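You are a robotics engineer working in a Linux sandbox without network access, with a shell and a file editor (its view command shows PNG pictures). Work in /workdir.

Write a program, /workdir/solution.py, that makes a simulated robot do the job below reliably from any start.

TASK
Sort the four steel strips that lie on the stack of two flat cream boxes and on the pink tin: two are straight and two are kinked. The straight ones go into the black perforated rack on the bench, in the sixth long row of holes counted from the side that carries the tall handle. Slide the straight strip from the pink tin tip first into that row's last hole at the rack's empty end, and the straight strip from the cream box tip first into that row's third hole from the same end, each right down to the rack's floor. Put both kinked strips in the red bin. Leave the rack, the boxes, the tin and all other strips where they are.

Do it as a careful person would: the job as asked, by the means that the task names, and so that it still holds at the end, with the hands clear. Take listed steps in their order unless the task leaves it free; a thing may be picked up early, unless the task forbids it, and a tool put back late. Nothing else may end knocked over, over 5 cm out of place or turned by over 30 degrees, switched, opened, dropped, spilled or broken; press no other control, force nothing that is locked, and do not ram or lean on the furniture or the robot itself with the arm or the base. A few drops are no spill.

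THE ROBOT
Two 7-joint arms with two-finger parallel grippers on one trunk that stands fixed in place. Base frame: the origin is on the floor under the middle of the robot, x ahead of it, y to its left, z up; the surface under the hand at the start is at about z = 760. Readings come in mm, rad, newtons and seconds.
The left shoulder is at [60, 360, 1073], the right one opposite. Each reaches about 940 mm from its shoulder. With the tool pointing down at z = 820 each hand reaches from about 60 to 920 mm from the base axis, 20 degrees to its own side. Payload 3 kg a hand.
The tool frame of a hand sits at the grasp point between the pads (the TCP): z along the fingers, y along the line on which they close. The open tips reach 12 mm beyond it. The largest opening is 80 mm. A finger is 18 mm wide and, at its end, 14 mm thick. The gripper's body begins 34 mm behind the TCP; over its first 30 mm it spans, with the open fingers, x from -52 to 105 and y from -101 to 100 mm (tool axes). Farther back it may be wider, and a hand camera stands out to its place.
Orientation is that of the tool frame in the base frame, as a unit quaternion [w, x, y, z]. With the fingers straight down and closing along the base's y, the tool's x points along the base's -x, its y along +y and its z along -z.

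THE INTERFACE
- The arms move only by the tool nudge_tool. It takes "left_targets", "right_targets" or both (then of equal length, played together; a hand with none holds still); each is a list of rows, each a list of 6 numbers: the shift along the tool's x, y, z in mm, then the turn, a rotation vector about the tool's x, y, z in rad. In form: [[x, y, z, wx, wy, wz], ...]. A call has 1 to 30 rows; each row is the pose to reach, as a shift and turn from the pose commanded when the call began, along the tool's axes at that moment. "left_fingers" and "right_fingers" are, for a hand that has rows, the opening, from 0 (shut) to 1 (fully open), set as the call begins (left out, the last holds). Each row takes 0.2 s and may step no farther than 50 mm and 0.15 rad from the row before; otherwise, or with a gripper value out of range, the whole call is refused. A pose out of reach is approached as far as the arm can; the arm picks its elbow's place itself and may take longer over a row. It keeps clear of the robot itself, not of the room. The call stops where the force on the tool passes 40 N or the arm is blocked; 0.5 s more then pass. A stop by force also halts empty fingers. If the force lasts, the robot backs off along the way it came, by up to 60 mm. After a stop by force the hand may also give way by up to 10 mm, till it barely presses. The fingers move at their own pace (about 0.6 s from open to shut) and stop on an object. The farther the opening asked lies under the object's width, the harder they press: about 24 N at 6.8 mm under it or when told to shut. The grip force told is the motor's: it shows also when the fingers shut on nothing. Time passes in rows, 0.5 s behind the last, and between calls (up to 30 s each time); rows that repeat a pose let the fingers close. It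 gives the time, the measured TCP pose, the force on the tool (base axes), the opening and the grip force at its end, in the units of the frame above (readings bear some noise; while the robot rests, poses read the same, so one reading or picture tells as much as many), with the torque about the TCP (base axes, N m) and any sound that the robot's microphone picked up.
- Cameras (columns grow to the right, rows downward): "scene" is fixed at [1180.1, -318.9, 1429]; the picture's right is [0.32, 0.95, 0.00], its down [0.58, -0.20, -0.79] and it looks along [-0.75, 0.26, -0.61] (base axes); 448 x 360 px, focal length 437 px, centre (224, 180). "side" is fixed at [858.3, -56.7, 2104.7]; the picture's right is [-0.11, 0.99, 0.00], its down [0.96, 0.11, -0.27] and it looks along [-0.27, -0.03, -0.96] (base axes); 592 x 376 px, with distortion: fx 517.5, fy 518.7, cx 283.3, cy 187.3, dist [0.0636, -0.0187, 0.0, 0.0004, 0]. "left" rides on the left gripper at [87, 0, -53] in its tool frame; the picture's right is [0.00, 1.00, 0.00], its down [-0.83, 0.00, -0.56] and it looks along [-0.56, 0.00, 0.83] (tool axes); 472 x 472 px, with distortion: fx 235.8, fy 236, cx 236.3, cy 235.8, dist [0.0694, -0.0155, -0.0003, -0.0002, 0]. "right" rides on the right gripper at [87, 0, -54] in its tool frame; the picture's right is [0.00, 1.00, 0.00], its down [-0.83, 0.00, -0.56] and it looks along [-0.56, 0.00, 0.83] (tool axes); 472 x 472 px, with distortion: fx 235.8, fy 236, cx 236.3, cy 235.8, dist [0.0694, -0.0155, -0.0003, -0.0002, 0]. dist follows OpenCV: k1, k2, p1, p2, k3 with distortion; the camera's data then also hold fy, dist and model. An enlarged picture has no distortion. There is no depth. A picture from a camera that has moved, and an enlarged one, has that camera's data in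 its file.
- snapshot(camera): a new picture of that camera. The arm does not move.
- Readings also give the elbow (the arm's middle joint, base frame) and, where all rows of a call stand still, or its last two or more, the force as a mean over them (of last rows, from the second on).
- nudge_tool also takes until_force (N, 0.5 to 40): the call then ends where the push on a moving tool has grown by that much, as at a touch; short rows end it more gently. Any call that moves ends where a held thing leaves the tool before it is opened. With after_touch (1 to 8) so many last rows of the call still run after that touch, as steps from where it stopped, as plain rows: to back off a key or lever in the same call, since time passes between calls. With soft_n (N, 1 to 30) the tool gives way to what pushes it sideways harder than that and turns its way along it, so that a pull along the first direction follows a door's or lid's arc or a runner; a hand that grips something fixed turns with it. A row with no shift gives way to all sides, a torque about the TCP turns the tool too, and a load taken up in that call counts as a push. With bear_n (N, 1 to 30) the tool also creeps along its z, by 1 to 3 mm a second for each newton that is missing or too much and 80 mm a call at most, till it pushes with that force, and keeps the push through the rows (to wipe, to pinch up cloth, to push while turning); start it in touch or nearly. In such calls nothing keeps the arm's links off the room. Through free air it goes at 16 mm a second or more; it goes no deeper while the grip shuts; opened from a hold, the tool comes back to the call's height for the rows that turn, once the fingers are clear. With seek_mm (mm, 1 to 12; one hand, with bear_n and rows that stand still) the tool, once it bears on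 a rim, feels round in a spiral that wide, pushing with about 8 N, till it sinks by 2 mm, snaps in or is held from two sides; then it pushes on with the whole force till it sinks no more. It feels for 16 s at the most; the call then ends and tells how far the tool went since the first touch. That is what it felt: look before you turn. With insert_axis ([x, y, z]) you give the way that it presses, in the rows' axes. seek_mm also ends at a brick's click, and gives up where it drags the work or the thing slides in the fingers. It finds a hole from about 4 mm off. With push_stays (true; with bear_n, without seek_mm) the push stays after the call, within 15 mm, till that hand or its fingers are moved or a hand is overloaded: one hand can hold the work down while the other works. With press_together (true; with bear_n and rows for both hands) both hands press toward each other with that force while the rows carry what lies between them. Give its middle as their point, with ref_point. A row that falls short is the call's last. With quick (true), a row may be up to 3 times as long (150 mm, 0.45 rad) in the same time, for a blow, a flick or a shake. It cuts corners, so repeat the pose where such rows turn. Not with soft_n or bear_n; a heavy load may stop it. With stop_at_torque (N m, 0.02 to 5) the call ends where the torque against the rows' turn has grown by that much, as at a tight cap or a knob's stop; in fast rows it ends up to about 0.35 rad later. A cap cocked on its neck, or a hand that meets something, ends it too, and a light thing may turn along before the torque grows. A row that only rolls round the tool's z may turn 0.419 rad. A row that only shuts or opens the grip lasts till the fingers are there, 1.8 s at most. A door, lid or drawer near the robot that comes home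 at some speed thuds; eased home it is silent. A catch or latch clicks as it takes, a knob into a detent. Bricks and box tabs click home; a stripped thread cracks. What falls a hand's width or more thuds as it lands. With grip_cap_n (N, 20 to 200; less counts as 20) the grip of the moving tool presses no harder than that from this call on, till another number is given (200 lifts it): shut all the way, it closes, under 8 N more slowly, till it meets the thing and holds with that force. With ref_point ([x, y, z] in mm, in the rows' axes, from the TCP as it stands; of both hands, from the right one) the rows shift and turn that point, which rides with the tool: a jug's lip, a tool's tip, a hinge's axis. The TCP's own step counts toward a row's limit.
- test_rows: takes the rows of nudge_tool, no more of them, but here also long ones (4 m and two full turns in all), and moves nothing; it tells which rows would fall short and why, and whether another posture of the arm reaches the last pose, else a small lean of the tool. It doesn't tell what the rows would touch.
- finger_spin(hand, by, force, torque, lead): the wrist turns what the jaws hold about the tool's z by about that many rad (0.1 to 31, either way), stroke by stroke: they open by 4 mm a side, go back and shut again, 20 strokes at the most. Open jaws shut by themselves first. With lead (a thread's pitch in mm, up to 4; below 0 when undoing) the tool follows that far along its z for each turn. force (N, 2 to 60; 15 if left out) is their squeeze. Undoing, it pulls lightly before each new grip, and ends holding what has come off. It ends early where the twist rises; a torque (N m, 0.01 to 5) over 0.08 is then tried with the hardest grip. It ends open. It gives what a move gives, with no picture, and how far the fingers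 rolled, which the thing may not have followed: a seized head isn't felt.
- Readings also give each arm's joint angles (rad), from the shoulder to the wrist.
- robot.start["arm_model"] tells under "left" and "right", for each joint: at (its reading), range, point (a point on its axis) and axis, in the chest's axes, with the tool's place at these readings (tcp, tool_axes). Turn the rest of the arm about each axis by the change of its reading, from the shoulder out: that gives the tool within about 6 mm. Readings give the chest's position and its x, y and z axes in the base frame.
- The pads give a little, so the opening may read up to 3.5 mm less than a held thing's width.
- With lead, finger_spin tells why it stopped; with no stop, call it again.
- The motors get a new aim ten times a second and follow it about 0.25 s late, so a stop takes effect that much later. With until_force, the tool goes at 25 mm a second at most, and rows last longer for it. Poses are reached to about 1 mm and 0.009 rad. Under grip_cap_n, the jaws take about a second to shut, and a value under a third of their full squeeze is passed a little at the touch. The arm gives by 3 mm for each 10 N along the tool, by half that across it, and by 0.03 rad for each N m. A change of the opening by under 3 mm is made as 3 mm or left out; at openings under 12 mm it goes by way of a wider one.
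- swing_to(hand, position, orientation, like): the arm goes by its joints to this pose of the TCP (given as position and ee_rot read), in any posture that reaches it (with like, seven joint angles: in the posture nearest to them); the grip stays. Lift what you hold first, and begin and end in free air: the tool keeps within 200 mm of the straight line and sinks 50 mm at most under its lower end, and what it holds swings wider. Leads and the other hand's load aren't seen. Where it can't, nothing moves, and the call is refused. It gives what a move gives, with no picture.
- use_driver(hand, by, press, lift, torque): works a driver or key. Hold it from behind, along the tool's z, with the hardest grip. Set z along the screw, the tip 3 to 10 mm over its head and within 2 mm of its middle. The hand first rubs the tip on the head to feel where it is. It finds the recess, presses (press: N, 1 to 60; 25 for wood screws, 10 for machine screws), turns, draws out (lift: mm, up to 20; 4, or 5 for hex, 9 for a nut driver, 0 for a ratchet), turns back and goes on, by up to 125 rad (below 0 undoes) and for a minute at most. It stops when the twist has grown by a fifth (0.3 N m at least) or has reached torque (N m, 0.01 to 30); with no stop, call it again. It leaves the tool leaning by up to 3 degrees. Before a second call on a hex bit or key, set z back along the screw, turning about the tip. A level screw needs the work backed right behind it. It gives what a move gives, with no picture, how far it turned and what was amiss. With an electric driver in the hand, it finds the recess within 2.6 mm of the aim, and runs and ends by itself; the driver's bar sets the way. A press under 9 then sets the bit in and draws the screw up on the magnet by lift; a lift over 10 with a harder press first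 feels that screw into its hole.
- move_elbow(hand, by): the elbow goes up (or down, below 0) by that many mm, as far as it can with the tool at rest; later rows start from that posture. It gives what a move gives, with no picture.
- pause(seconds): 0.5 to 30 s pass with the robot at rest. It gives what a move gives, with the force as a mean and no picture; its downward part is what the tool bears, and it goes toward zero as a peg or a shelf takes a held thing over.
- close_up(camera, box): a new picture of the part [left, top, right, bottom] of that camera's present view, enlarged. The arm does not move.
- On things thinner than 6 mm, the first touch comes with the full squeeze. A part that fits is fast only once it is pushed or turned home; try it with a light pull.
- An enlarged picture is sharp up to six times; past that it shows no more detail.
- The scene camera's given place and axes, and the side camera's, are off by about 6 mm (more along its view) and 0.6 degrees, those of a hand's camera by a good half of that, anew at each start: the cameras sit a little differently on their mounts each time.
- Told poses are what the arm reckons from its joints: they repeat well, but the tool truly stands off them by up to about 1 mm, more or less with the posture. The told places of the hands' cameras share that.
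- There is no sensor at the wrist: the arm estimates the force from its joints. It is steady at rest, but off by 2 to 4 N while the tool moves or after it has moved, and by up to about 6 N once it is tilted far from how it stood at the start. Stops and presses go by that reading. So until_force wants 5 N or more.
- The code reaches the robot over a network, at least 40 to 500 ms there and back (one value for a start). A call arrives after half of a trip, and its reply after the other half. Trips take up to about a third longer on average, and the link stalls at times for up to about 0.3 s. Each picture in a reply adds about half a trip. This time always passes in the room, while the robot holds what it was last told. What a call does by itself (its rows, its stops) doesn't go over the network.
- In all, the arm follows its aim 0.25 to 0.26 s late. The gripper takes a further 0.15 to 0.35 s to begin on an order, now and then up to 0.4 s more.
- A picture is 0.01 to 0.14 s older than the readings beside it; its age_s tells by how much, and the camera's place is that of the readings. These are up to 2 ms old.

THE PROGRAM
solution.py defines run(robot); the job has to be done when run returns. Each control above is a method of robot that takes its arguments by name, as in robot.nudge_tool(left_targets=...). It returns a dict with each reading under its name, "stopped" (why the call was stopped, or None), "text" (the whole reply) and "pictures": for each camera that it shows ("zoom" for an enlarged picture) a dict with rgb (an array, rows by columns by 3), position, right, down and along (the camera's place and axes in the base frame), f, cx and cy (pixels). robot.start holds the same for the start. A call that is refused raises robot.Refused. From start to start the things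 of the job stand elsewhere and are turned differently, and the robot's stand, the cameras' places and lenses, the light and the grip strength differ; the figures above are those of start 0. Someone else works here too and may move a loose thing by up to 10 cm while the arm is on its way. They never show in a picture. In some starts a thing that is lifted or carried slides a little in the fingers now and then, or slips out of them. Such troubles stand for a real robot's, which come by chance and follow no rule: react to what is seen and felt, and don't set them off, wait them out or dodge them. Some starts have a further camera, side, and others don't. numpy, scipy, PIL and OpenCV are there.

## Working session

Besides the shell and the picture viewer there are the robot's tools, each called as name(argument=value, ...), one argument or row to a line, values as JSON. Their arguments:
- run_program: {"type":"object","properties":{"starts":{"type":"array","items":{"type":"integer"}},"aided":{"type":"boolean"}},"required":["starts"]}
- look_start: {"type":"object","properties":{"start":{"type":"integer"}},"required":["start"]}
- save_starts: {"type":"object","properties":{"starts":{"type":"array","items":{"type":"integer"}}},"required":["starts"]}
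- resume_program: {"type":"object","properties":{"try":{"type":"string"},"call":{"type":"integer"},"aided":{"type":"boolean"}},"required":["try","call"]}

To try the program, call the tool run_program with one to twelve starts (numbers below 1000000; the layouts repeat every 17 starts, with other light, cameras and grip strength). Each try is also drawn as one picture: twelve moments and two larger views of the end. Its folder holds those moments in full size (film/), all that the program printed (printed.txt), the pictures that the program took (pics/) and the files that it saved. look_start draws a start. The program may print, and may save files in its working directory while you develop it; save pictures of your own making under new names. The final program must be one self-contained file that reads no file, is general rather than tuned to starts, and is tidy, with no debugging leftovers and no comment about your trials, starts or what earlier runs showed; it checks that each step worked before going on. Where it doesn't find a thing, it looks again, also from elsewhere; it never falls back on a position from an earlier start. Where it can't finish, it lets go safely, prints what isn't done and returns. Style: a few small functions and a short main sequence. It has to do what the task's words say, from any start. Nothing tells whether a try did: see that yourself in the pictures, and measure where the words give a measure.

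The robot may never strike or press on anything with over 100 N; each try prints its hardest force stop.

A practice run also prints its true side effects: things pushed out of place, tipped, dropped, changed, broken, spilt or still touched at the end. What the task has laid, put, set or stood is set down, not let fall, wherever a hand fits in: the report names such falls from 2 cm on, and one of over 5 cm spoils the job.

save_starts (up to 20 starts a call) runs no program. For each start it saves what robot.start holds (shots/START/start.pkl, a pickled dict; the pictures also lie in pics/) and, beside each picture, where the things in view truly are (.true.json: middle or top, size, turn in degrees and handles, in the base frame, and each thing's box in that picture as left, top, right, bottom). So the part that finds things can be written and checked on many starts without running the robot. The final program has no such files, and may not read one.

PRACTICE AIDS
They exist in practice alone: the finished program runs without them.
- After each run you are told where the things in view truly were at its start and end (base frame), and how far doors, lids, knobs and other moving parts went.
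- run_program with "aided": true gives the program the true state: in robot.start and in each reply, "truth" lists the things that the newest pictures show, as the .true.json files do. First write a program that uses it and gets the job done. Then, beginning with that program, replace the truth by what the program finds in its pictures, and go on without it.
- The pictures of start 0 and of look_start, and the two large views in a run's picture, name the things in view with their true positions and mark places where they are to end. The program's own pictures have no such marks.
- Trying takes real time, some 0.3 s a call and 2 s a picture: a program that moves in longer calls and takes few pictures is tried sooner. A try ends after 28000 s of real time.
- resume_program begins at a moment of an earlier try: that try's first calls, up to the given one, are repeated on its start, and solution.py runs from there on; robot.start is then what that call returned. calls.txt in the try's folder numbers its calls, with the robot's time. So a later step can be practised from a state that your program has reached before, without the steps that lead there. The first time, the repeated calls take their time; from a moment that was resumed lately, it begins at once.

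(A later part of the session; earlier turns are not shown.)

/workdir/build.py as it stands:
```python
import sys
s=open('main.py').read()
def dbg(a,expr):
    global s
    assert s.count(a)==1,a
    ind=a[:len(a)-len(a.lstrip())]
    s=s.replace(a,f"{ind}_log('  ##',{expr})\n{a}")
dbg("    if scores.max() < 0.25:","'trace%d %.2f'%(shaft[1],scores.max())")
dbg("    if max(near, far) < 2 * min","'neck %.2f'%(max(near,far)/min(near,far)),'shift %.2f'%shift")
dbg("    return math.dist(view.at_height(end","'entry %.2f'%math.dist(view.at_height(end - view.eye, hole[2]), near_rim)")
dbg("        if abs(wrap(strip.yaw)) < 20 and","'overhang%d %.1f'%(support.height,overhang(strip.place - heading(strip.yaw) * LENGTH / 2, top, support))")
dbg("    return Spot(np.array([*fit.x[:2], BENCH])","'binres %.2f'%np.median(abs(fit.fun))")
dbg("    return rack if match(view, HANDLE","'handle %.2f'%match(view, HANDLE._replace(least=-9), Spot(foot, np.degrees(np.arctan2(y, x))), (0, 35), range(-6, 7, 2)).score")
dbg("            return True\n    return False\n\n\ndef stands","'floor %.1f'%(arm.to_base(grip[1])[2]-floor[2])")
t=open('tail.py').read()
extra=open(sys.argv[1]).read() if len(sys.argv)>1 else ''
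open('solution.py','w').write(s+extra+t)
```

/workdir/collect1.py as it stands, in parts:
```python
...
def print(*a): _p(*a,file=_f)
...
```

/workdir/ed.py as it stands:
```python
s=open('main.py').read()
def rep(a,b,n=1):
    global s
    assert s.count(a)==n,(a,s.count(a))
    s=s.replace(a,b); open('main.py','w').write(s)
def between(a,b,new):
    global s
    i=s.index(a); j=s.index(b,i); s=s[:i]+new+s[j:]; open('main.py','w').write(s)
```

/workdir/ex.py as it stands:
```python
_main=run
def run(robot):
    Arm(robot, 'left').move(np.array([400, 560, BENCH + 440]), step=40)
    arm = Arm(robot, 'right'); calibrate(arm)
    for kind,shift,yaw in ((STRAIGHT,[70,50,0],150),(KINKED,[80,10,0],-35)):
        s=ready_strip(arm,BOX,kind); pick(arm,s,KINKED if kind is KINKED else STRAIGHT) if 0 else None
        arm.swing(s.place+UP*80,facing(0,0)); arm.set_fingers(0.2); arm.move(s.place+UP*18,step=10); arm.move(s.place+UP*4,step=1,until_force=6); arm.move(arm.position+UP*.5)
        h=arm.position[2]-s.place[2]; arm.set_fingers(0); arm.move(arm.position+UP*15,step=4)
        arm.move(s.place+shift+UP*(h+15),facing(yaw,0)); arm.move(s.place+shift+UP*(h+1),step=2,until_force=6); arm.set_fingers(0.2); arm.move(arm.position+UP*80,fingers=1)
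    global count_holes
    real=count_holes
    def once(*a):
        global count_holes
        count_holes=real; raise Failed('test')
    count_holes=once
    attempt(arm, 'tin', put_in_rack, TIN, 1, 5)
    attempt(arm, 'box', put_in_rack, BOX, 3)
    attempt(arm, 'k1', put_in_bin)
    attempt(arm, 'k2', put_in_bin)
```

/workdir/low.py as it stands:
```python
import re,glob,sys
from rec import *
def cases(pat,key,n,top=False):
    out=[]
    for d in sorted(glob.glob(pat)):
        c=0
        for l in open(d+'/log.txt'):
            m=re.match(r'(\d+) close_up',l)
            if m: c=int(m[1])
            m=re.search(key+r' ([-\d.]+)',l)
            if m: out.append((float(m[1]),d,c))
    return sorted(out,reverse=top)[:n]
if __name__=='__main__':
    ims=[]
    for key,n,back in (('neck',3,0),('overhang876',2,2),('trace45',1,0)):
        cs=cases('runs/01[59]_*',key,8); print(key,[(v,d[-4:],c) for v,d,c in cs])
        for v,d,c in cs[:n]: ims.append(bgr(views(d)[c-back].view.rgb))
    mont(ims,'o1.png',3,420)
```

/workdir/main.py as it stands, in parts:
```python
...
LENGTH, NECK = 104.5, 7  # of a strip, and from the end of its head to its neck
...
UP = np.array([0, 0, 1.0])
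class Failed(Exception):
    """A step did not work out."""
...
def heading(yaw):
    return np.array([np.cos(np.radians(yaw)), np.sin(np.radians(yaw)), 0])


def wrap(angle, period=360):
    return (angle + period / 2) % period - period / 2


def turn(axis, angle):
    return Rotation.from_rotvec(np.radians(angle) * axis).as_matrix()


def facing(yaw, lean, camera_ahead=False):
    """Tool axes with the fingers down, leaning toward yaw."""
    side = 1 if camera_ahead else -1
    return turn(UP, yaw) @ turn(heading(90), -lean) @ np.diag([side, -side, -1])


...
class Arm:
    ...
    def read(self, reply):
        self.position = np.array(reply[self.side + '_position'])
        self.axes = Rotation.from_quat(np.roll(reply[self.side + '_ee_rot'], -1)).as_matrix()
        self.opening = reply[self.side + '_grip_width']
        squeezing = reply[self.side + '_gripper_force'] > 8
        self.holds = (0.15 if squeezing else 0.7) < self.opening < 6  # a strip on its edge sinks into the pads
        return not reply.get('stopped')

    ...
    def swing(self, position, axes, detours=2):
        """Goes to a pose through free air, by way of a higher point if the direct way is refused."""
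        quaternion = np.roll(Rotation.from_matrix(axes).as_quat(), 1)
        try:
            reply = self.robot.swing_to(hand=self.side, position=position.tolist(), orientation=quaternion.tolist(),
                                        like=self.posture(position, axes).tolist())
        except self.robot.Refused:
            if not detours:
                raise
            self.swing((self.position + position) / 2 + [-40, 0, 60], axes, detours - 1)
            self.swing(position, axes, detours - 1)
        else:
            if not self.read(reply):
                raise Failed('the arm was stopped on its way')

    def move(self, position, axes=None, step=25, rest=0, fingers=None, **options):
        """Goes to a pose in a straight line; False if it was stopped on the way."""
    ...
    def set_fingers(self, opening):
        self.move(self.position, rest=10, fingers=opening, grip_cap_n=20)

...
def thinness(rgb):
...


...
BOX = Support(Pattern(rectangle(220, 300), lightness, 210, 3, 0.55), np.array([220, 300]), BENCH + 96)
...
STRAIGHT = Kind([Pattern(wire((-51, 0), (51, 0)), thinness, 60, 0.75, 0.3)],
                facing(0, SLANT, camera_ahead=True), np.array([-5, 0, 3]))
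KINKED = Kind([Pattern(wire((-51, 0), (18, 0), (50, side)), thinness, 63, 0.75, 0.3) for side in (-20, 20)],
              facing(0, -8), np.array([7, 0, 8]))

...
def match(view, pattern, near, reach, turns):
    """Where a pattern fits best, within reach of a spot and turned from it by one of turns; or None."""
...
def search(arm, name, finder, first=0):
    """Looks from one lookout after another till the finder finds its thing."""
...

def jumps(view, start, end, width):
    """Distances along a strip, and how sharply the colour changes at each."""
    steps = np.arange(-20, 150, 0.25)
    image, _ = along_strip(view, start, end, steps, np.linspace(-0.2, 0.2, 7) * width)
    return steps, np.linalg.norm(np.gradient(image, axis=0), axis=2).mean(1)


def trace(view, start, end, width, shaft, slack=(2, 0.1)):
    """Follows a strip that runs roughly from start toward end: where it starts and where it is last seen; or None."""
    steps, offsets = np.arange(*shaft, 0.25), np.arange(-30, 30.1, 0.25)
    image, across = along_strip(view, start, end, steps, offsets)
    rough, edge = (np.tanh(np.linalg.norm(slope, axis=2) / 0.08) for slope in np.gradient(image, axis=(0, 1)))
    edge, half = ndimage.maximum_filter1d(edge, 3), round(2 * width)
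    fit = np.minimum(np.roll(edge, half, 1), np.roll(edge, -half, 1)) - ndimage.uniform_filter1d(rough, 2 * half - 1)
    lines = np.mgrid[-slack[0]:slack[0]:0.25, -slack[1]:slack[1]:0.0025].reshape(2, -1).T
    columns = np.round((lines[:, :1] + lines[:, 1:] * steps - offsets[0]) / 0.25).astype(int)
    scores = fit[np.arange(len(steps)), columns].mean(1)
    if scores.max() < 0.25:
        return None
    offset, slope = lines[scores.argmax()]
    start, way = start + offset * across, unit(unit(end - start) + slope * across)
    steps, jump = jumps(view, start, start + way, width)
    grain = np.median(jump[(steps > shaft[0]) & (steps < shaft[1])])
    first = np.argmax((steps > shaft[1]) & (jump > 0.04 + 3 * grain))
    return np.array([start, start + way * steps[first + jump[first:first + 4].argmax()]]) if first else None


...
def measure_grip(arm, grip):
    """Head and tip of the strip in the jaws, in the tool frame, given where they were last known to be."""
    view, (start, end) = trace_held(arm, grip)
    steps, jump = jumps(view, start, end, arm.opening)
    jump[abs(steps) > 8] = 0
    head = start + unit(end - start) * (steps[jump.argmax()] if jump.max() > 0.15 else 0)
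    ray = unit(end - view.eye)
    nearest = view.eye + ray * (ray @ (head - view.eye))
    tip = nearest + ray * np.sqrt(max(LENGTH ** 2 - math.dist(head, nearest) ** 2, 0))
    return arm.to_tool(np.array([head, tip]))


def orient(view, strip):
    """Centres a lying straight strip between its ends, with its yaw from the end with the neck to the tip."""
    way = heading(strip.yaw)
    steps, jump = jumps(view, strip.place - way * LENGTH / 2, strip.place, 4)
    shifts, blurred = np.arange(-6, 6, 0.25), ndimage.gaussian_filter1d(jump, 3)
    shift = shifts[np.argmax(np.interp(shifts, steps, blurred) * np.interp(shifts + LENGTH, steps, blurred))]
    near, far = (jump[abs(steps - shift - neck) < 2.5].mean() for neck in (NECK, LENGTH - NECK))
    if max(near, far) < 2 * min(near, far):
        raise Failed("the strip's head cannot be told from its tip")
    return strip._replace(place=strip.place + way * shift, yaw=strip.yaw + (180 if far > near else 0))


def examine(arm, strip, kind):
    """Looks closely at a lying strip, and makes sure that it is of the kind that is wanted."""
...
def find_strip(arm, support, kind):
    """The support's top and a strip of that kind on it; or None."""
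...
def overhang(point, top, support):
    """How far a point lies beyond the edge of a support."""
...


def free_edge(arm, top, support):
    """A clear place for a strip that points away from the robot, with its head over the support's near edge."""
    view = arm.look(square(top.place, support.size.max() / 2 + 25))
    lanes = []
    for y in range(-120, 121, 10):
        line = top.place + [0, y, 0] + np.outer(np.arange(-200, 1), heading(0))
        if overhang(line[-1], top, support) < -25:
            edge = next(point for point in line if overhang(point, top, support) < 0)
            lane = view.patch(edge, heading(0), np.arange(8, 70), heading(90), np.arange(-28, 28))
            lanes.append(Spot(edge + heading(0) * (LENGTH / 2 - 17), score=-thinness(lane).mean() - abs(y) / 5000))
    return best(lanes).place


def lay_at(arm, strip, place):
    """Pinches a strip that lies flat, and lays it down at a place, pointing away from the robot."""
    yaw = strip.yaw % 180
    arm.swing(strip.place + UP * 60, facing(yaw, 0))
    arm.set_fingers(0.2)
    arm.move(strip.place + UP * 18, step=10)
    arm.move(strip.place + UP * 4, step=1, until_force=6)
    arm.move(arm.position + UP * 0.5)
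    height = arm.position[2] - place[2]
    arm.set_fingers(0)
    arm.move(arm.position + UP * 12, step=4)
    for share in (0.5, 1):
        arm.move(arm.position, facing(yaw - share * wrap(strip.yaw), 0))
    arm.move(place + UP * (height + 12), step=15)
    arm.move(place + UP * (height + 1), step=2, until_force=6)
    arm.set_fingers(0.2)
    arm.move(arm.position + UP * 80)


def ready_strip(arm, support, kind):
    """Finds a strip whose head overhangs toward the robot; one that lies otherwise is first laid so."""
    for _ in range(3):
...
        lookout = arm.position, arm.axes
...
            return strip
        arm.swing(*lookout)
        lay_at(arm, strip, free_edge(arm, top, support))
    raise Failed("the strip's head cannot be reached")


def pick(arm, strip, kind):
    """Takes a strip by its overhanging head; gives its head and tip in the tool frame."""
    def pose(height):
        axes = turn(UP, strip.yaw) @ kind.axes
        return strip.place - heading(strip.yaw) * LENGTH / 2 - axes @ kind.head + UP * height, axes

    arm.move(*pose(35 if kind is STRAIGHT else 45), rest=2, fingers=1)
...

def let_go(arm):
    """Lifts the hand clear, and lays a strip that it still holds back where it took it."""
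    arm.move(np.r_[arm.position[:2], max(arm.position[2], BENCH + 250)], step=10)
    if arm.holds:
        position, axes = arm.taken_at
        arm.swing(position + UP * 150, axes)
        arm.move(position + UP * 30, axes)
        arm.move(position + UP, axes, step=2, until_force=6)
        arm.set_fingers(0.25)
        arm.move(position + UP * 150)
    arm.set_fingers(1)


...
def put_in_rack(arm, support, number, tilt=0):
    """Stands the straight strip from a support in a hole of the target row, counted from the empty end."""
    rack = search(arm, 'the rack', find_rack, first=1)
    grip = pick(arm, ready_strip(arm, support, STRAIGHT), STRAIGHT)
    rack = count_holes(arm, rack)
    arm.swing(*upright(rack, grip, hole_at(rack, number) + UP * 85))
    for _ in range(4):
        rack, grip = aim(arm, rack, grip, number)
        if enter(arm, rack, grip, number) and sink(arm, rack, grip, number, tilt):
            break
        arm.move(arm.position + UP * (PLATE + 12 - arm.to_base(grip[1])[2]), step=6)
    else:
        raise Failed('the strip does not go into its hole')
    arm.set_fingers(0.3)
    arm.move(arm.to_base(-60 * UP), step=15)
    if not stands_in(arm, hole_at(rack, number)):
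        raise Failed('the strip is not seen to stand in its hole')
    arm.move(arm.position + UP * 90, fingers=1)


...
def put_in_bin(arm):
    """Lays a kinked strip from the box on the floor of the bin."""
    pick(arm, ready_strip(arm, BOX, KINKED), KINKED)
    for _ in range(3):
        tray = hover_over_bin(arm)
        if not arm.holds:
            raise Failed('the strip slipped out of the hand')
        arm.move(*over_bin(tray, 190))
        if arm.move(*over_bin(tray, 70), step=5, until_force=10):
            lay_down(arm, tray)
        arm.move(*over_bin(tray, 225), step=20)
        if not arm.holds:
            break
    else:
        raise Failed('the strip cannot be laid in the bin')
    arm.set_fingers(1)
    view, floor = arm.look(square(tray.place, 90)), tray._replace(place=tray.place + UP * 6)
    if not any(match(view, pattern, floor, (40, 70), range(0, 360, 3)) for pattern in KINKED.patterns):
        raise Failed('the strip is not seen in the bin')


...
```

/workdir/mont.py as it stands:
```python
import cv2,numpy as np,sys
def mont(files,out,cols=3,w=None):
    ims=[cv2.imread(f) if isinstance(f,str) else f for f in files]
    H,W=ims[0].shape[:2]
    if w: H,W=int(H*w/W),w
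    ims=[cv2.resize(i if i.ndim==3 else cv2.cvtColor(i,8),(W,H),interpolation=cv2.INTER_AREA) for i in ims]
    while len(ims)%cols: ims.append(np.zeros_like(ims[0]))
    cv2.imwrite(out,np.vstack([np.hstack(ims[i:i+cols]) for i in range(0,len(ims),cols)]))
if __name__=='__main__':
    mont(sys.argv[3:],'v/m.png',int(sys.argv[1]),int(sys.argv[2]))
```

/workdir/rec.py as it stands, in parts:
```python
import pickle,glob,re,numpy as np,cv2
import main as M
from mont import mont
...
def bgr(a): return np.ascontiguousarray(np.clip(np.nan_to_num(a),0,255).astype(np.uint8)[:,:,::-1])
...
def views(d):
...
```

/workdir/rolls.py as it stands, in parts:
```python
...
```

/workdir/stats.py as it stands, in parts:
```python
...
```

```bash
cd /workdir && python3 stats.py runs/020_* | cut -c1-900; python3 rolls.py 'runs/020*'; grep -E "lay_at|free_edge|ready_strip|let_go|put_in|overhang" runs/020*/log.txt | cut -c15-120
```

```text
020_start1013 14 nudge_tool t 34.4 [482.1, 296.9, 867.2] F [1.6, -0.5, 3.4] w 16.2 0.1 STOP stopped in row 13 (right hand): the force on the tool changed by as much as was asked; the commanded pose now  
020_start1013 30 nudge_tool t 66.6 [483.6, 224.8, 867.3] F [-1.0, 0.6, 2.9] w 16.0 0.0 STOP stopped in row 13 (right hand): the force on the tool changed by as much as was asked; the commanded pose now  
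020_start1013 34 nudge_tool t 74.2 [537.2, 230.9, 883.1] F [-2.1, 0.8, 2.5] w 0.0 33.3 STOP stopped in row 5 (right hand): the held thing left the tool; the commanded pose is now the measured one 
020_start1013   !! put_in_rack Failed('test')
020_start1013 106 nudge_tool t 222.3 [506.2, 313.1, 867.3] F [0.4, 1.4, 3.7] w 16.0 0.0 STOP stopped in row 13 (right hand): the force on the tool changed by as much as was asked; the commanded pose now  
020_start1013 112 nudge_tool t 233.2 [492.4, 241.0, 879.5] F [-0.9, 0.1, 2.3] w 0.0 33.0 STOP stopped in row 6 (right hand): the held thing left the tool; the commanded pose is now the measured one 
020_start1013   >> lay_at None
020_start1013 125 nudge_tool t 260.6 [446.4, 270.3, 870.1] F [-0.6, -0.4, 3.0] w 19.6 0.0 STOP stopped in row 5 (right hand): the force on the tool changed by as much as was asked; the commanded pose now 
020_start1013 129 swing_to REFUSED it found no way there; nothing moved [798.5541576726853, 8.314792226812045, 1020.0]
020_start1013 160 nudge_tool t 323.5 [514.6, 235.2, 867.3] F [-0.4, 0.4, 4.7] w 15.7 0.1 STOP stopped in row 14 (right hand): the force on the tool changed by as much as was asked; the commanded pose now 
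020_start1013   >> lay_at None
020_start1016 14 nudge_tool t 32.5 [431.7, 196.2, 868.3] F [-0.7, 0.2, 1.6] w 15.9 0.0 STOP stopped in row 12 (right hand): the force on the tool changed by as much as was asked; the commanded pose now  
020_start1016 30 nudge_tool t 67.8 [433.7, 125.5, 868.3] F [-2.2, 0.6, 2.7] w 15.9 0.1 STOP stopped in row 13 (right hand): the force on the tool changed by as much as was asked; the commanded pose now  
020_start1016   !! put_in_rack Failed('test')
020_start1016 106 nudge_tool t 215.7 [501.2, 247.7, 868.0] F [-0.8, -0.7, 1.9] w 15.5 0.1 STOP stopped in row 12 (right hand): the force on the tool changed by as much as was asked; the commanded pose now
020_start1016   >> lay_at None
020_start1016 155 nudge_tool t 304.7 [511.8, 136.7, 868.3] F [-1.1, -0.5, 0.6] w 15.7 0.1 STOP stopped in row 13 (right hand): the force on the tool changed by as much as was asked; the commanded pose now
020_start1016   >> lay_at None
020_start1016 174 nudge_tool t 337.6 [392.9, 180.3, 869.3] F [0.3, -0.5, 0.7] w 20.0 0.1 STOP stopped in row 5 (right hand): the force on the tool changed by as much as was asked; the commanded pose now l
020_start1016 178 swing_to t 346.2 [552.0, -131.4, 1127.7] F [-0.8, -2.3, -0.7] w 0.0 0.8 STOP stopped (right hand): the held thing left the tool; the commanded pose is now the measured one heard: thud, t
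020_start1016   !! put_in_bin Failed('the arm was stopped on its way')
020_start1016   >> find_top None
020_start1016   >> find_top None
020_start1016   >> find_top None
020_start1016   !! ready_strip Failed('the strip is not to be seen')
020_start1016   !! put_in_bin Failed('the strip is not to be seen')
020_start1016   >> find_top None
020_start1016   >> find_top None
020_start1016   >> find_top None
020_start1016   !! ready_strip Failed('the strip is not to be seen')
020_start1016   !! put_in_bin Failed('the strip is not to be seen')
020_start1016   >> find_top None
020_start1016   >> find_top None
020_start1016   >> find_top None
020_start1016   !! ready_strip Failed('the strip is not to be seen')
020_start1016   !! put_in_bin Failed('the strip is not to be seen')
find_top@86: n=28 0.73/0.99/1.13; neck: n=16 2.24/6.08/7.95; shift: n=16 -1.25/-0.25/0.75; examine@86: n=20 0.48/0.72/0.89; overhang856: n=14 -74.60/16.25/19.50; ready_strip@86: n=10 0.48/0.68/0.78; width: n=127 0.60/3.10/3.40; grip: n=137 0.00/20.70/33.30; empty: n=10 0.00/0.00/0.00; handle: n=6 0.36/0.48/0.64; find_rack@83: n=6 0.67/0.71/0.82; find_top@88: n=4 0.68/0.74/0.80; examine@88: n=8 0.56/0.62/0.65; overhang876: n=4 11.10/12.95/15.10; ready_strip@88: n=4 0.56/0.59/0.63; count_holes: n=4 0.79/0.89/0.90; trace80: n=11 0.70/0.77/0.80; aim: n=4 0.62/0.64/0.66; entry: n=4 0.50/0.62/1.78; floor: n=4 -2.80/-0.15/0.50; trace45: n=4 0.74/0.79/0.87; binres: n=6 1.43/1.61/2.10; 
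020_start1013 [(16, 'nu', 2.8, 23.2)] end 19
020_start1013 [(32, 'nu', 3.1, 22.9), (34, 'nu', 0.0, 33.3)] end 35
020_start1013 [(108, 'nu', 2.8, 22.8), (112, 'nu', 0.0, 33.0)] end 113
020_start1013 [(126, 'nu', 3.1, 20.1)] end 145
020_start1013 [(162, 'nu', 3.1, 23.2)] end 167
020_start1013 [(180, 'nu', 3.1, 22.2)] end 189
020_start1013 [(191, 'nu', 0.6, 0.0)] end 192
020_start1013 [(205, 'nu', 3.4, 17.5), (213, 'nu', 1.1, 21.7), (214, 'nu', 1.4, 22.5)] end 214
020_start1016 [(16, 'nu', 2.8, 20.6)] end 19
020_start1016 [(32, 'nu', 3.1, 20.7)] end 35
020_start1016 [(108, 'nu', 2.8, 20.3)] end 113
020_start1016 [(157, 'nu', 3.1, 21.4)] end 162
020_start1016 [(175, 'nu', 3.1, 20.4), (178, 'sw', 0.0, 0.8), (179, 'nu', 0.0, 30.5)] end 179
020_start1016 [(191, 'nu', 3.4, 20.5), (196, 'sw', 1.3, 19.8)] end 200
19 grips; empties [(0.0, 20.2), (0.0, 33.0)] 2
1013/log.txt:  ## overhang856 19.0
1013/log.txt:  >> ready_strip Spot([482.2 296.2 857.5] yaw 0.0 score 0.78)
1013/log.txt:  ## overhang856 18.0
1013/log.txt:  >> ready_strip Spot([483.3 224.6 857.5] yaw -1.0 score 0.73)
1013/log.txt:  ## overhang876 11.6
1013/log.txt:  >> ready_strip Spot([565.3  40.6 877.5] yaw 0.0 score 0.61)
1013/log.txt:  !! put_in_rack Failed('test')
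1013/log.txt:  >> let_go None
1013/log.txt:  ## overhang876 11.1
1013/log.txt:  >> ready_strip Spot([565.8  40.6 877.5] yaw 0.0 score 0.63)
1013/log.txt:  >> put_in_rack None
1013/log.txt:  ## overhang856 -27.0
1013/log.txt:  >> free_edge [484.7 193.6 856. ]
1013/log.txt:  >> lay_at None
1013/log.txt:  ## overhang856 4.8
1013/log.txt:  >> ready_strip Spot([496.4 268.4 857.5] yaw 358.0 score 0.68)
1013/log.txt:  >> put_in_rack None
1013/log.txt:  ## overhang856 -15.0
1013/log.txt:  >> free_edge [484.8 285.9 856. ]
1013/log.txt:  >> lay_at None
1013/log.txt:  ## overhang856 16.5
1013/log.txt:  >> ready_strip Spot([485.4 286.3 857.5] yaw 0.0 score 0.48)
1013/log.txt:  >> put_in_bin None
1013/log.txt:  ## overhang856 19.5
1013/log.txt:  >> ready_strip Spot([481.5 155.6 857.5] yaw 0.0 score 0.67)
1013/log.txt:  >> put_in_bin None
1016/log.txt:  ## overhang856 19.2
1016/log.txt:  >> ready_strip Spot([432.2 195.3 857.5] yaw 0.0 score 0.77)
1016/log.txt:  ## overhang856 18.0
1016/log.txt:  >> ready_strip Spot([433.7 125.3 857.5] yaw 0.0 score 0.68)
1016/log.txt:  ## overhang876 15.1
1016/log.txt:  >> ready_strip Spot([516.  -59.9 877.5] yaw 360.0 score 0.56)
1016/log.txt:  !! put_in_rack Failed('test')
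1016/log.txt:  >> let_go None
1016/log.txt:  ## overhang876 14.3
1016/log.txt:  >> ready_strip Spot([515.9 -60.3 877.5] yaw 359.5 score 0.57)
1016/log.txt:  >> put_in_rack None
1016/log.txt:  ## overhang856 -74.6
1016/log.txt:  >> free_edge [436.8 181.6 856. ]
1016/log.txt:  >> lay_at None
1016/log.txt:  ## overhang856 16.0
1016/log.txt:  >> ready_strip Spot([435.8 181.5 857.5] yaw 0.0 score 0.75)
1016/log.txt:  >> put_in_rack None
1016/log.txt:  ## overhang856 -70.4
1016/log.txt:  >> free_edge [435.  179.2 856. ]
1016/log.txt:  >> lay_at None
1016/log.txt:  ## overhang856 15.0
1016/log.txt:  >> ready_strip Spot([436.4 179.9 857.5] yaw 0.0 score 0.54)
1016/log.txt:  !! put_in_bin Failed('the arm was stopped on its way')
1016/log.txt:  >> let_go None
1016/log.txt:  ## overhang856 18.0
1016/log.txt:  >> ready_strip Spot([433.1  55.9 857.5] yaw 0.0 score 0.61)
1016/log.txt:  >> put_in_bin None
1016/log.txt:  !! ready_strip Failed('the strip is not to be seen')
1016/log.txt:  !! put_in_bin Failed('the strip is not to be seen')
1016/log.txt:  >> let_go None
1016/log.txt:  !! ready_strip Failed('the strip is not to be seen')
1016/log.txt:  !! put_in_bin Failed('the strip is not to be seen')
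1016/log.txt:  >> let_go None
1016/log.txt:  !! ready_strip Failed('the strip is not to be seen')
1016/log.txt:  !! put_in_bin Failed('the strip is not to be seen')
1016/log.txt:  >> let_go None
```

```bash
cd /workdir && python3 - <<'E'
from low import *
cs=cases('runs/020_*','neck',16); print([(v,d[-4:],c) for v,d,c in cs])
mont([bgr(views(d)[c].view.rgb) for v,d,c in cs[:3]],'o1.png',3,420)
E
```

```text
[(2.24, '1013', 100), (2.67, '1016', 100), (2.71, '1016', 120), (2.78, '1013', 120), (2.84, '1013', 122), (3.31, '1013', 10), (4.2, '1016', 10), (6.08, '1013', 66), (6.08, '1016', 122), (6.27, '1013', 44), (6.3, '1013', 46), (7.37, '1016', 68), (7.46, '1016', 66), (7.5, '1016', 46), (7.7, '1013', 68), (7.95, '1016', 44)]
```

View /workdir/o1.png

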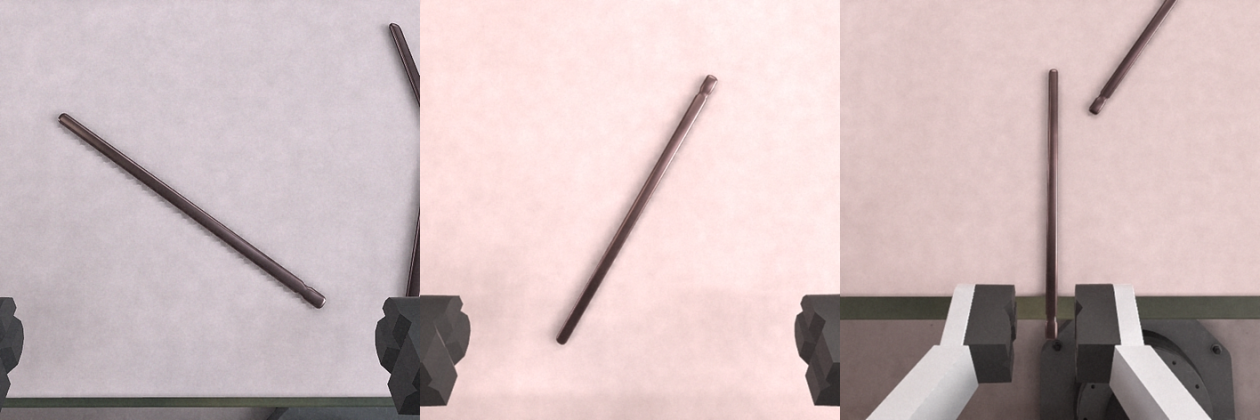

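```bash
cd /workdir && cat > t15.py <<'E'
from rec import *
from scipy import ndimage
data=[]
for d in sorted(glob.glob('runs/01[59]_*')+glob.glob('runs/020_*')):
    V=views(d); c=0; neck=False
    for l in open(d+'/log.txt'):
        m=re.match(r'(\d+) close_up',l)
        if m: c=int(m[1]); neck=False
        if '## neck' in l: neck=True
        m=re.search(r'examine Spot\(\[(.*?)\] yaw ([-\d.]+)',l)
        if m and neck: data.append((V[c].view,np.array(m[1].split(),float),float(m[2]),d[5:],c))
print(len(data))
for half in (0.8,1.1,1.4,1.7):
  for stat in ('mean','max','rms'):
    for win in (1.5,2.5):
      R=[]
      for v,p,yaw,d,c in data:
        w=M.heading(yaw); steps,j=M.jumps(v,p-w*M.LENGTH/2,p,half*5)
        f={'mean':np.mean,'max':np.max,'rms':lambda a:np.sqrt(np.mean(a*a))}[stat]
        a,b=(f(j[abs(steps-n)<win]) for n in (7,M.LENGTH-7)); R.append(a/b)
      print(half,stat,win,np.sort(R)[[0,1,2,4,8,16,len(R)//2]])
E
python3 t15.py
```

```text
88
0.8 mean 1.5 [ 1.8  2.7  2.9  3.5  5.1  7.8 12.2]
0.8 mean 2.5 [2.  2.5 2.6 2.8 3.9 6.2 8.9]
0.8 max 1.5 [ 2.3  3.3  3.4  3.7  5.   8.5 13.2]
0.8 max 2.5 [ 2.3  2.9  3.3  3.4  4.2  7.  11.5]
0.8 rms 1.5 [ 1.9  2.9  3.1  3.6  5.5  8.4 13.1]
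0.8 rms 2.5 [ 2.1  2.6  2.9  2.9  4.1  6.8 10.4]
1.1 mean 1.5 [ 2.2  2.6  3.4  4.8  6.5  9.  14. ]
1.1 mean 2.5 [ 2.5  2.6  3.1  3.7  4.9  7.2 10.8]
1.1 max 1.5 [ 2.9  3.   4.1  5.1  6.1  9.5 15. ]
1.1 max 2.5 [ 2.9  4.1  4.1  4.9  5.5  8.4 13. ]
1.1 rms 1.5 [ 2.3  2.7  3.9  4.8  6.2  9.8 14.6]
1.1 rms 2.5 [ 2.7  2.8  3.5  4.1  5.2  7.8 11.5]
1.4 mean 1.5 [ 2.7  3.   4.3  5.9  7.9  9.4 14.1]
1.4 mean 2.5 [ 2.9  3.1  4.3  4.6  6.1  7.5 10.7]
1.4 max 1.5 [ 3.3  3.3  4.2  5.1  8.  10.3 16.4]
1.4 max 2.5 [ 3.3  3.3  4.2  5.1  6.3  9.1 13.7]
1.4 rms 1.5 [ 2.8  3.1  4.5  5.4  7.7 10.  15.5]
1.4 rms 2.5 [ 3.   3.1  4.4  5.   6.2  8.2 12.3]
1.7 mean 1.5 [ 2.6  3.6  4.2  5.4  8.   9.3 14.7]
1.7 mean 2.5 [ 2.8  3.9  4.5  5.3  6.4  8.1 11.6]
1.7 max 1.5 [ 2.7  3.4  4.1  5.2  8.2 10.8 15.6]
1.7 max 2.5 [ 3.   3.4  4.1  5.1  6.4  8.8 13.5]
1.7 rms 1.5 [ 2.6  3.6  4.5  4.9  8.  10.2 15.1]
1.7 rms 2.5 [ 2.8  3.8  4.4  4.9  7.1  8.6 12.5]
```

```bash
cd /workdir && python3 - <<'E'
from ed import *
rep("jumps(view, strip.place - way * LENGTH / 2, strip.place, 4)","jumps(view, strip.place - way * LENGTH / 2, strip.place, 2.8)")
rep("np.linspace(-0.2, 0.2, 7) * width)","np.linspace(-0.5, 0.5, 7) * band)")
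rep('''def jumps(view, start, end, width):
    """Distances along a strip, and how sharply the colour changes at each."""''','''def jumps(view, start, end, band):
    """Distances along a strip, and how sharply the colour of a band down its middle changes at each."""''')
rep("jumps(view, start, start + way, width)","jumps(view, start, start + way, 0.4 * width)")
rep("jumps(view, start, end, arm.opening)","jumps(view, start, end, 0.4 * arm.opening)")
rep("< 2.5].mean() for neck","< 2].max() for neck")
rep("< 2 * min(near, far)","< 1.6 * min(near, far)")
rep("np.array([7, 0, 8])","np.array([6, 0, 7.5])")
rep("(LENGTH / 2 - 17)","(LENGTH / 2 - 22)")
between("def lay_at(","def let_go(",'''def lay_at(arm, strip, place):
    """Pinches a strip that lies flat, and lays it down at a place, pointing away from the robot."""
    yaw = strip.yaw % 180
    arm.swing(strip.place + UP * 60, facing(yaw, 0))
    arm.set_fingers(0.2)
    arm.move(strip.place + UP * 18, step=10)
    arm.move(strip.place + UP * 4, step=1, until_force=6)
    height = arm.position[2] - place[2]
    arm.set_fingers(0)
    arm.move(arm.position + UP * 7, step=2)
    for share in (0.5, 1):
        arm.move(arm.position, facing(yaw - share * wrap(strip.yaw), 0))
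    arm.move(place + UP * (height + 7), step=8)
    arm.move(arm.position - UP * 5, step=2, until_force=6)
    arm.set_fingers(0.2)
    arm.move(arm.position + UP * 80)
    arm.set_fingers(1)


def ready_strip(arm, support, kind):
    """Finds a strip whose head overhangs toward the robot; one that lies otherwise is first laid so."""
    for _ in range(4):
        top, strip = search(arm, 'the strip', lambda arm: find_strip(arm, support, kind))
        lookout = arm.position, arm.axes
        arm.swing(strip.place + [-35, 0, 50], kind.axes)
        strip = examine(arm, strip, kind)
        if abs(wrap(strip.yaw)) < 20 and overhang(strip.place - heading(strip.yaw) * LENGTH / 2, top, support) > 3:
            return strip
        arm.swing(*lookout)
        lay_at(arm, strip, free_edge(arm, top, support))
    raise Failed("the strip's head cannot be reached")


def over_head(strip, kind, height):
    axes = turn(UP, strip.yaw) @ kind.axes
    return strip.place - heading(strip.yaw) * LENGTH / 2 - axes @ kind.head + UP * height, axes


def straddle(arm, strip, kind):
    """Lowers the fingers round a strip's head. Where they meet the edge, the strip is drawn farther over it."""
    for _ in range(4):
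        arm.move(*over_head(strip, kind, 35 if kind is STRAIGHT else 45), rest=4, fingers=1)
        strip = examine(arm, strip, kind)
        if abs(wrap(strip.yaw)) > 30:
            raise Failed('the strip has been turned')
        arm.set_fingers(0.25)
        arm.move(*over_head(strip, kind, 20))
        if arm.move(*over_head(strip, kind, 0), step=5, until_force=8):
            return strip
        arm.set_fingers(0)
        arm.move(arm.position + UP * 2 - heading(strip.yaw) * 7, step=2)
        arm.set_fingers(0.25)
    raise Failed("the fingers do not get round the strip's head")


def pick(arm, support, kind):
    """Takes a strip by its overhanging head; gives its head and tip in the tool frame."""
    strip = straddle(arm, ready_strip(arm, support, kind), kind)
    arm.taken_at = arm.position, arm.axes
    arm.set_fingers(0)
    arm.move(*over_head(strip, kind, 30), step=10)
    arm.move(*over_head(strip, kind, 150), step=20)
    if not arm.holds:
        raise Failed('the fingers did not get hold of the strip')
    return np.array([kind.head, kind.head + heading(0) @ kind.axes * LENGTH])


''')
rep("pick(arm, ready_strip(arm, support, STRAIGHT), STRAIGHT)","pick(arm, support, STRAIGHT)")
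rep("pick(arm, ready_strip(arm, BOX, KINKED), KINKED)","pick(arm, BOX, KINKED)")
rep("raise Failed('the arm was stopped on its way')","raise Failed(reply['stopped'])")
E
sed -i 's/max(near, far) < 2 \* min/max(near, far) < 1.6 * min/' build.py; python3 build.py ex.py
```

```text
(no output)
```

run_program(
  starts=[1016,1013],
  aided=true,
)

```text
start 1016: the program ran to its end; ended at 432 s after 207 calls; force stops 0; side effects: none; picture: runs/021_start1016/film.png
truly, at the start (base frame, mm): steel strip middle [517.0, -60.0, 877.0], turned 0.0 degrees; rack hole 48 in row 6 top [767.0, -79.0, 790.0], turned -88.0 degrees; steel strip middle [434.0, 195.0, 857.0], turned 0.0 degrees; rack hole 46 in row 6 top [766.0, -53.0, 790.0], turned -88.0 degrees; kinked reject strip middle [434.0, 45.0, 857.0], turned 0.0 degrees; red reject bin middle [519.0, -386.0, 822.0], turned -88.0 degrees; kinked reject strip middle [434.0, 115.0, 857.0], turned 0.0 degrees; flat packing box middle [510.0, 180.0, 832.0], turned -90.0 degrees; perforated coating rack middle [746.0, 234.0, 1189.0], turned -88.0 degrees; lid middle [520.0, -50.0, 867.0], turned -90.0 degrees; flat packing box middle [510.0, 180.0, 784.0], turned -90.0 degrees; tea tin middle [520.0, -50.0, 816.0], turned -90.0 degrees; steel strip middle [767.0, 380.0, 841.0], turned 32.0 degrees; steel strip middle [790.0, 361.0, 841.0], turned 152.0 degrees; steel strip middle [785.0, 371.0, 841.0], turned 92.0 degrees; steel strip middle [772.0, 391.0, 841.0], turned 92.0 degrees
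truly, at the end (base frame, mm): steel strip middle [766.0, -83.0, 842.0], turned 84.0 degrees; rack hole 48 in row 6 top [767.0, -79.0, 790.0], turned -88.0 degrees; steel strip middle [431.0, 182.0, 858.0], turned 0.0 degrees; rack hole 46 in row 6 top [766.0, -53.0, 790.0], turned -88.0 degrees; kinked reject strip middle [528.0, -380.0, 765.0], turned 90.0 degrees; red reject bin middle [519.0, -386.0, 822.0], turned -88.0 degrees; kinked reject strip middle [525.0, -386.0, 765.0], turned 77.0 degrees; steel strip middle [736.0, -254.0, 761.0], turned 57.0 degrees; steel strip middle [759.0, -251.0, 761.0], turned 64.0 degrees; steel strip middle [745.0, -216.0, 761.0], turned 49.0 degrees; lid middle [520.0, -50.0, 867.0], turned -90.0 degrees; steel strip middle [792.0, -246.0, 761.0], turned 70.0 degrees; steel strip middle [750.0, -188.0, 761.0], turned 36.0 degrees; tea tin middle [520.0, -50.0, 816.0], turned -90.0 degrees; steel strip middle [846.0, -294.0, 761.0], turned -8.0 degrees
Not done: box (no such strip lies there; no such strip lies there; no such strip lies there)

start 1013: the program ran to its end; ended at 422 s after 214 calls; force stops 0; side effects: none; picture: runs/021_start1013/film.png
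truly, at the start (base frame, mm): steel strip middle [567.0, 40.0, 877.0], turned 0.0 degrees; rack hole 48 in row 6 top [817.0, 21.0, 790.0], turned -88.0 degrees; steel strip middle [484.0, 295.0, 857.0], turned 0.0 degrees; rack hole 46 in row 6 top [816.0, 47.0, 790.0], turned -88.0 degrees; kinked reject strip middle [484.0, 145.0, 857.0], turned 0.0 degrees; red reject bin middle [578.0, -354.0, 822.0], turned 41.0 degrees; kinked reject strip middle [484.0, 215.0, 857.0], turned 0.0 degrees; flat packing box middle [560.0, 280.0, 832.0], turned -90.0 degrees; lid middle [570.0, 50.0, 867.0], turned -90.0 degrees; flat packing box middle [560.0, 280.0, 784.0], turned -90.0 degrees; tea tin middle [570.0, 50.0, 816.0], turned -90.0 degrees; steel strip middle [786.0, -154.0, 761.0], turned 57.0 degrees; steel strip middle [795.0, -116.0, 761.0], turned 49.0 degrees; steel strip middle [809.0, -151.0, 761.0], turned 64.0 degrees; perforated coating rack middle [796.0, 334.0, 1189.0], turned -88.0 degrees; steel strip middle [800.0, -88.0, 761.0], turned 36.0 degrees
truly, at the end (base frame, mm): steel strip middle [817.0, 15.0, 841.0], turned 77.0 degrees; rack hole 48 in row 6 top [817.0, 21.0, 790.0], turned -88.0 degrees; steel strip middle [508.0, 314.0, 858.0], turned 55.0 degrees; rack hole 46 in row 6 top [816.0, 47.0, 790.0], turned -88.0 degrees; kinked reject strip middle [583.0, -351.0, 765.0], turned 26.0 degrees; red reject bin middle [578.0, -354.0, 822.0], turned 41.0 degrees; kinked reject strip middle [583.0, -359.0, 765.0], turned 24.0 degrees; steel strip middle [786.0, -154.0, 761.0], turned 57.0 degrees; steel strip middle [809.0, -151.0, 761.0], turned 64.0 degrees; steel strip middle [795.0, -116.0, 761.0], turned 49.0 degrees; steel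 strip middle [842.0, -146.0, 761.0], turned 70.0 degrees; steel strip middle [800.0, -88.0, 761.0], turned 36.0 degrees; lid middle [570.0, 50.0, 867.0], turned -90.0 degrees
Not done: box (it found no way there; nothing moved; it found no way there; nothing moved; it found no way there; nothing moved)
```

```bash
cd /workdir && python3 stats.py runs/021_* | grep -v "w 1[56]" | cut -c1-200; python3 rolls.py 'runs/021*'; grep -E "lay_at|overhang856" runs/021*/log.txt | cut -c30-120 | tr '\n' ' '
```

```text
021_start1013   !! put_in_rack Failed('test')
021_start1013 103 swing_to REFUSED it found no way there; nothing moved [505.94139901128335, 315.7009612655884, 917.5]
021_start1013 105 swing_to REFUSED it found no way there; nothing moved [505.94139901128335, 315.7009612655884, 917.5]
021_start1013 107 swing_to REFUSED it found no way there; nothing moved [505.94139901128335, 315.7009612655884, 917.5]
021_start1013   !! lay_at Refused('it found no way there; nothing moved')
021_start1013   !! ready_strip Refused('it found no way there; nothing moved')
021_start1013   !! pick Refused('it found no way there; nothing moved')
021_start1013   !! put_in_rack Refused('it found no way there; nothing moved')
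021_start1013 119 swing_to REFUSED it found no way there; nothing moved [506.1735632197576, 315.3624821425951, 917.5]
021_start1013 121 swing_to REFUSED it found no way there; nothing moved [506.1735632197576, 315.3624821425951, 917.5]
021_start1013 123 swing_to REFUSED it found no way there; nothing moved [506.1735632197576, 315.3624821425951, 917.5]
021_start1013   !! lay_at Refused('it found no way there; nothing moved')
021_start1013   !! ready_strip Refused('it found no way there; nothing moved')
021_start1013   !! pick Refused('it found no way there; nothing moved')
021_start1013   !! put_in_rack Refused('it found no way there; nothing moved')
021_start1013 135 swing_to REFUSED it found no way there; nothing moved [506.0633670797253, 315.42118074897434, 917.5]
021_start1013 137 swing_to REFUSED it found no way there; nothing moved [506.0633670797253, 315.42118074897434, 917.5]
021_start1013 139 swing_to REFUSED it found no way there; nothing moved [506.0633670797253, 315.42118074897434, 917.5]
021_start1013   !! lay_at Refused('it found no way there; nothing moved')
021_start1013   !! ready_strip Refused('it found no way there; nothing moved')
021_start1013   !! pick Refused('it found no way there; nothing moved')
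021_start1013   !! put_in_rack Refused('it found no way there; nothing moved')
021_start1013   >> lay_at None
021_start1016   !! put_in_rack Failed('test')
021_start1016   >> lay_at None
021_start1016   !! examine Failed('no such strip lies there')
021_start1016   !! ready_strip Failed('no such strip lies there')
021_start1016   !! pick Failed('no such strip lies there')
021_start1016   !! put_in_rack Failed('no such strip lies there')
021_start1016   !! examine Failed('no such strip lies there')
021_start1016   !! ready_strip Failed('no such strip lies there')
021_start1016   !! pick Failed('no such strip lies there')
021_start1016   !! put_in_rack Failed('no such strip lies there')
021_start1016   !! examine Failed('no such strip lies there')
021_start1016   !! ready_strip Failed('no such strip lies there')
021_start1016   !! pick Failed('no such strip lies there')
021_start1016   !! put_in_rack Failed('no such strip lies there')
021_start1016   >> lay_at None
find_top@86: n=19 0.86/1.07/1.11; neck: n=14 1.69/7.53/15.69; shift: n=14 -0.50/0.00/0.50; examine@86: n=18 0.58/0.72/0.86; overhang856: n=14 -73.60/17.60/21.00; ready_strip@86: n=8 0.60/0.71/0.78; wi
021_start1013 [(16, 'nu', 0.6, 42.9)] end 19
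021_start1013 [(32, 'nu', 3.1, 22.4)] end 35
021_start1013 [(153, 'nu', 3.1, 23.6)] end 158
021_start1013 [(172, 'nu', 3.4, 20.0), (175, 'sw', 3.1, 19.5)] end 181
021_start1013 [(183, 'nu', 0.8, 0.1)] end 184
021_start1013 [(200, 'nu', 3.4, 22.8), (203, 'sw', 3.1, 22.3)] end 209
021_start1016 [(16, 'nu', 2.8, 20.2)] end 19
021_start1016 [(32, 'nu', 3.1, 20.7)] end 35
021_start1016 [(104, 'nu', 2.8, 21.0), (105, 'nu', 1.1, 19.3)] end 109
021_start1016 [(149, 'nu', 3.1, 20.8)] end 154
16 grips; empties [(0.0, 0.1), (0.0, 17.7), (0.0, 32.8)] 4
## overhang856 19.0 ## overhang856 18.7 ## overhang856 -26.3 !! lay_at Refused('it found no way there; nothing moved') ## overhang856 -24.9 !! lay_at Refused('it found no way there; nothing moved') ## overhang856 -27.3 !! lay_at Refused('it found no way there; nothing moved') ## overhang856 -71.0 >> lay_at None ## overhang856 21.0 ## overhang856 19.5 ## overhang856 19.5 ## overhang856 20.2 ## overhang856 -73.6 >> lay_at None ## overhang856 -69.2 >> lay_at None ## overhang856 18.0 ## overhang856 17.2 
```

```bash
cd /workdir && python3 - <<'E'
from ed import *
rep("(0.15 if squeezing else 0.7)","(0.15 if squeezing else 1)")
rep("""    arm.move(arm.position - UP * 5, step=2, until_force=6)
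    arm.set_fingers(0.2)
""","""    arm.move(arm.position - UP * 5, step=2, until_force=6)
    on_edge = arm.holds and arm.opening < 2
    arm.set_fingers(0.2)
    if on_edge:  # a finger tips it flat again
        arm.move(arm.position + heading(-90) * 13, step=3)
""")
rep("-thinness(lane).mean() - abs(y) / 5000","-thinness(lane).mean() - abs(y) / 2000")
E
sed -i 's/((STRAIGHT,\[70,50,0\],150),(KINKED,\[80,10,0\],-35))/((STRAIGHT,[60,30,0],-50),(KINKED,[9,-20,0],10))/' ex.py; sed -i "s/    count_holes=once/    pass/" ex.py; python3 build.py ex.py
```

```text
(no output)
```

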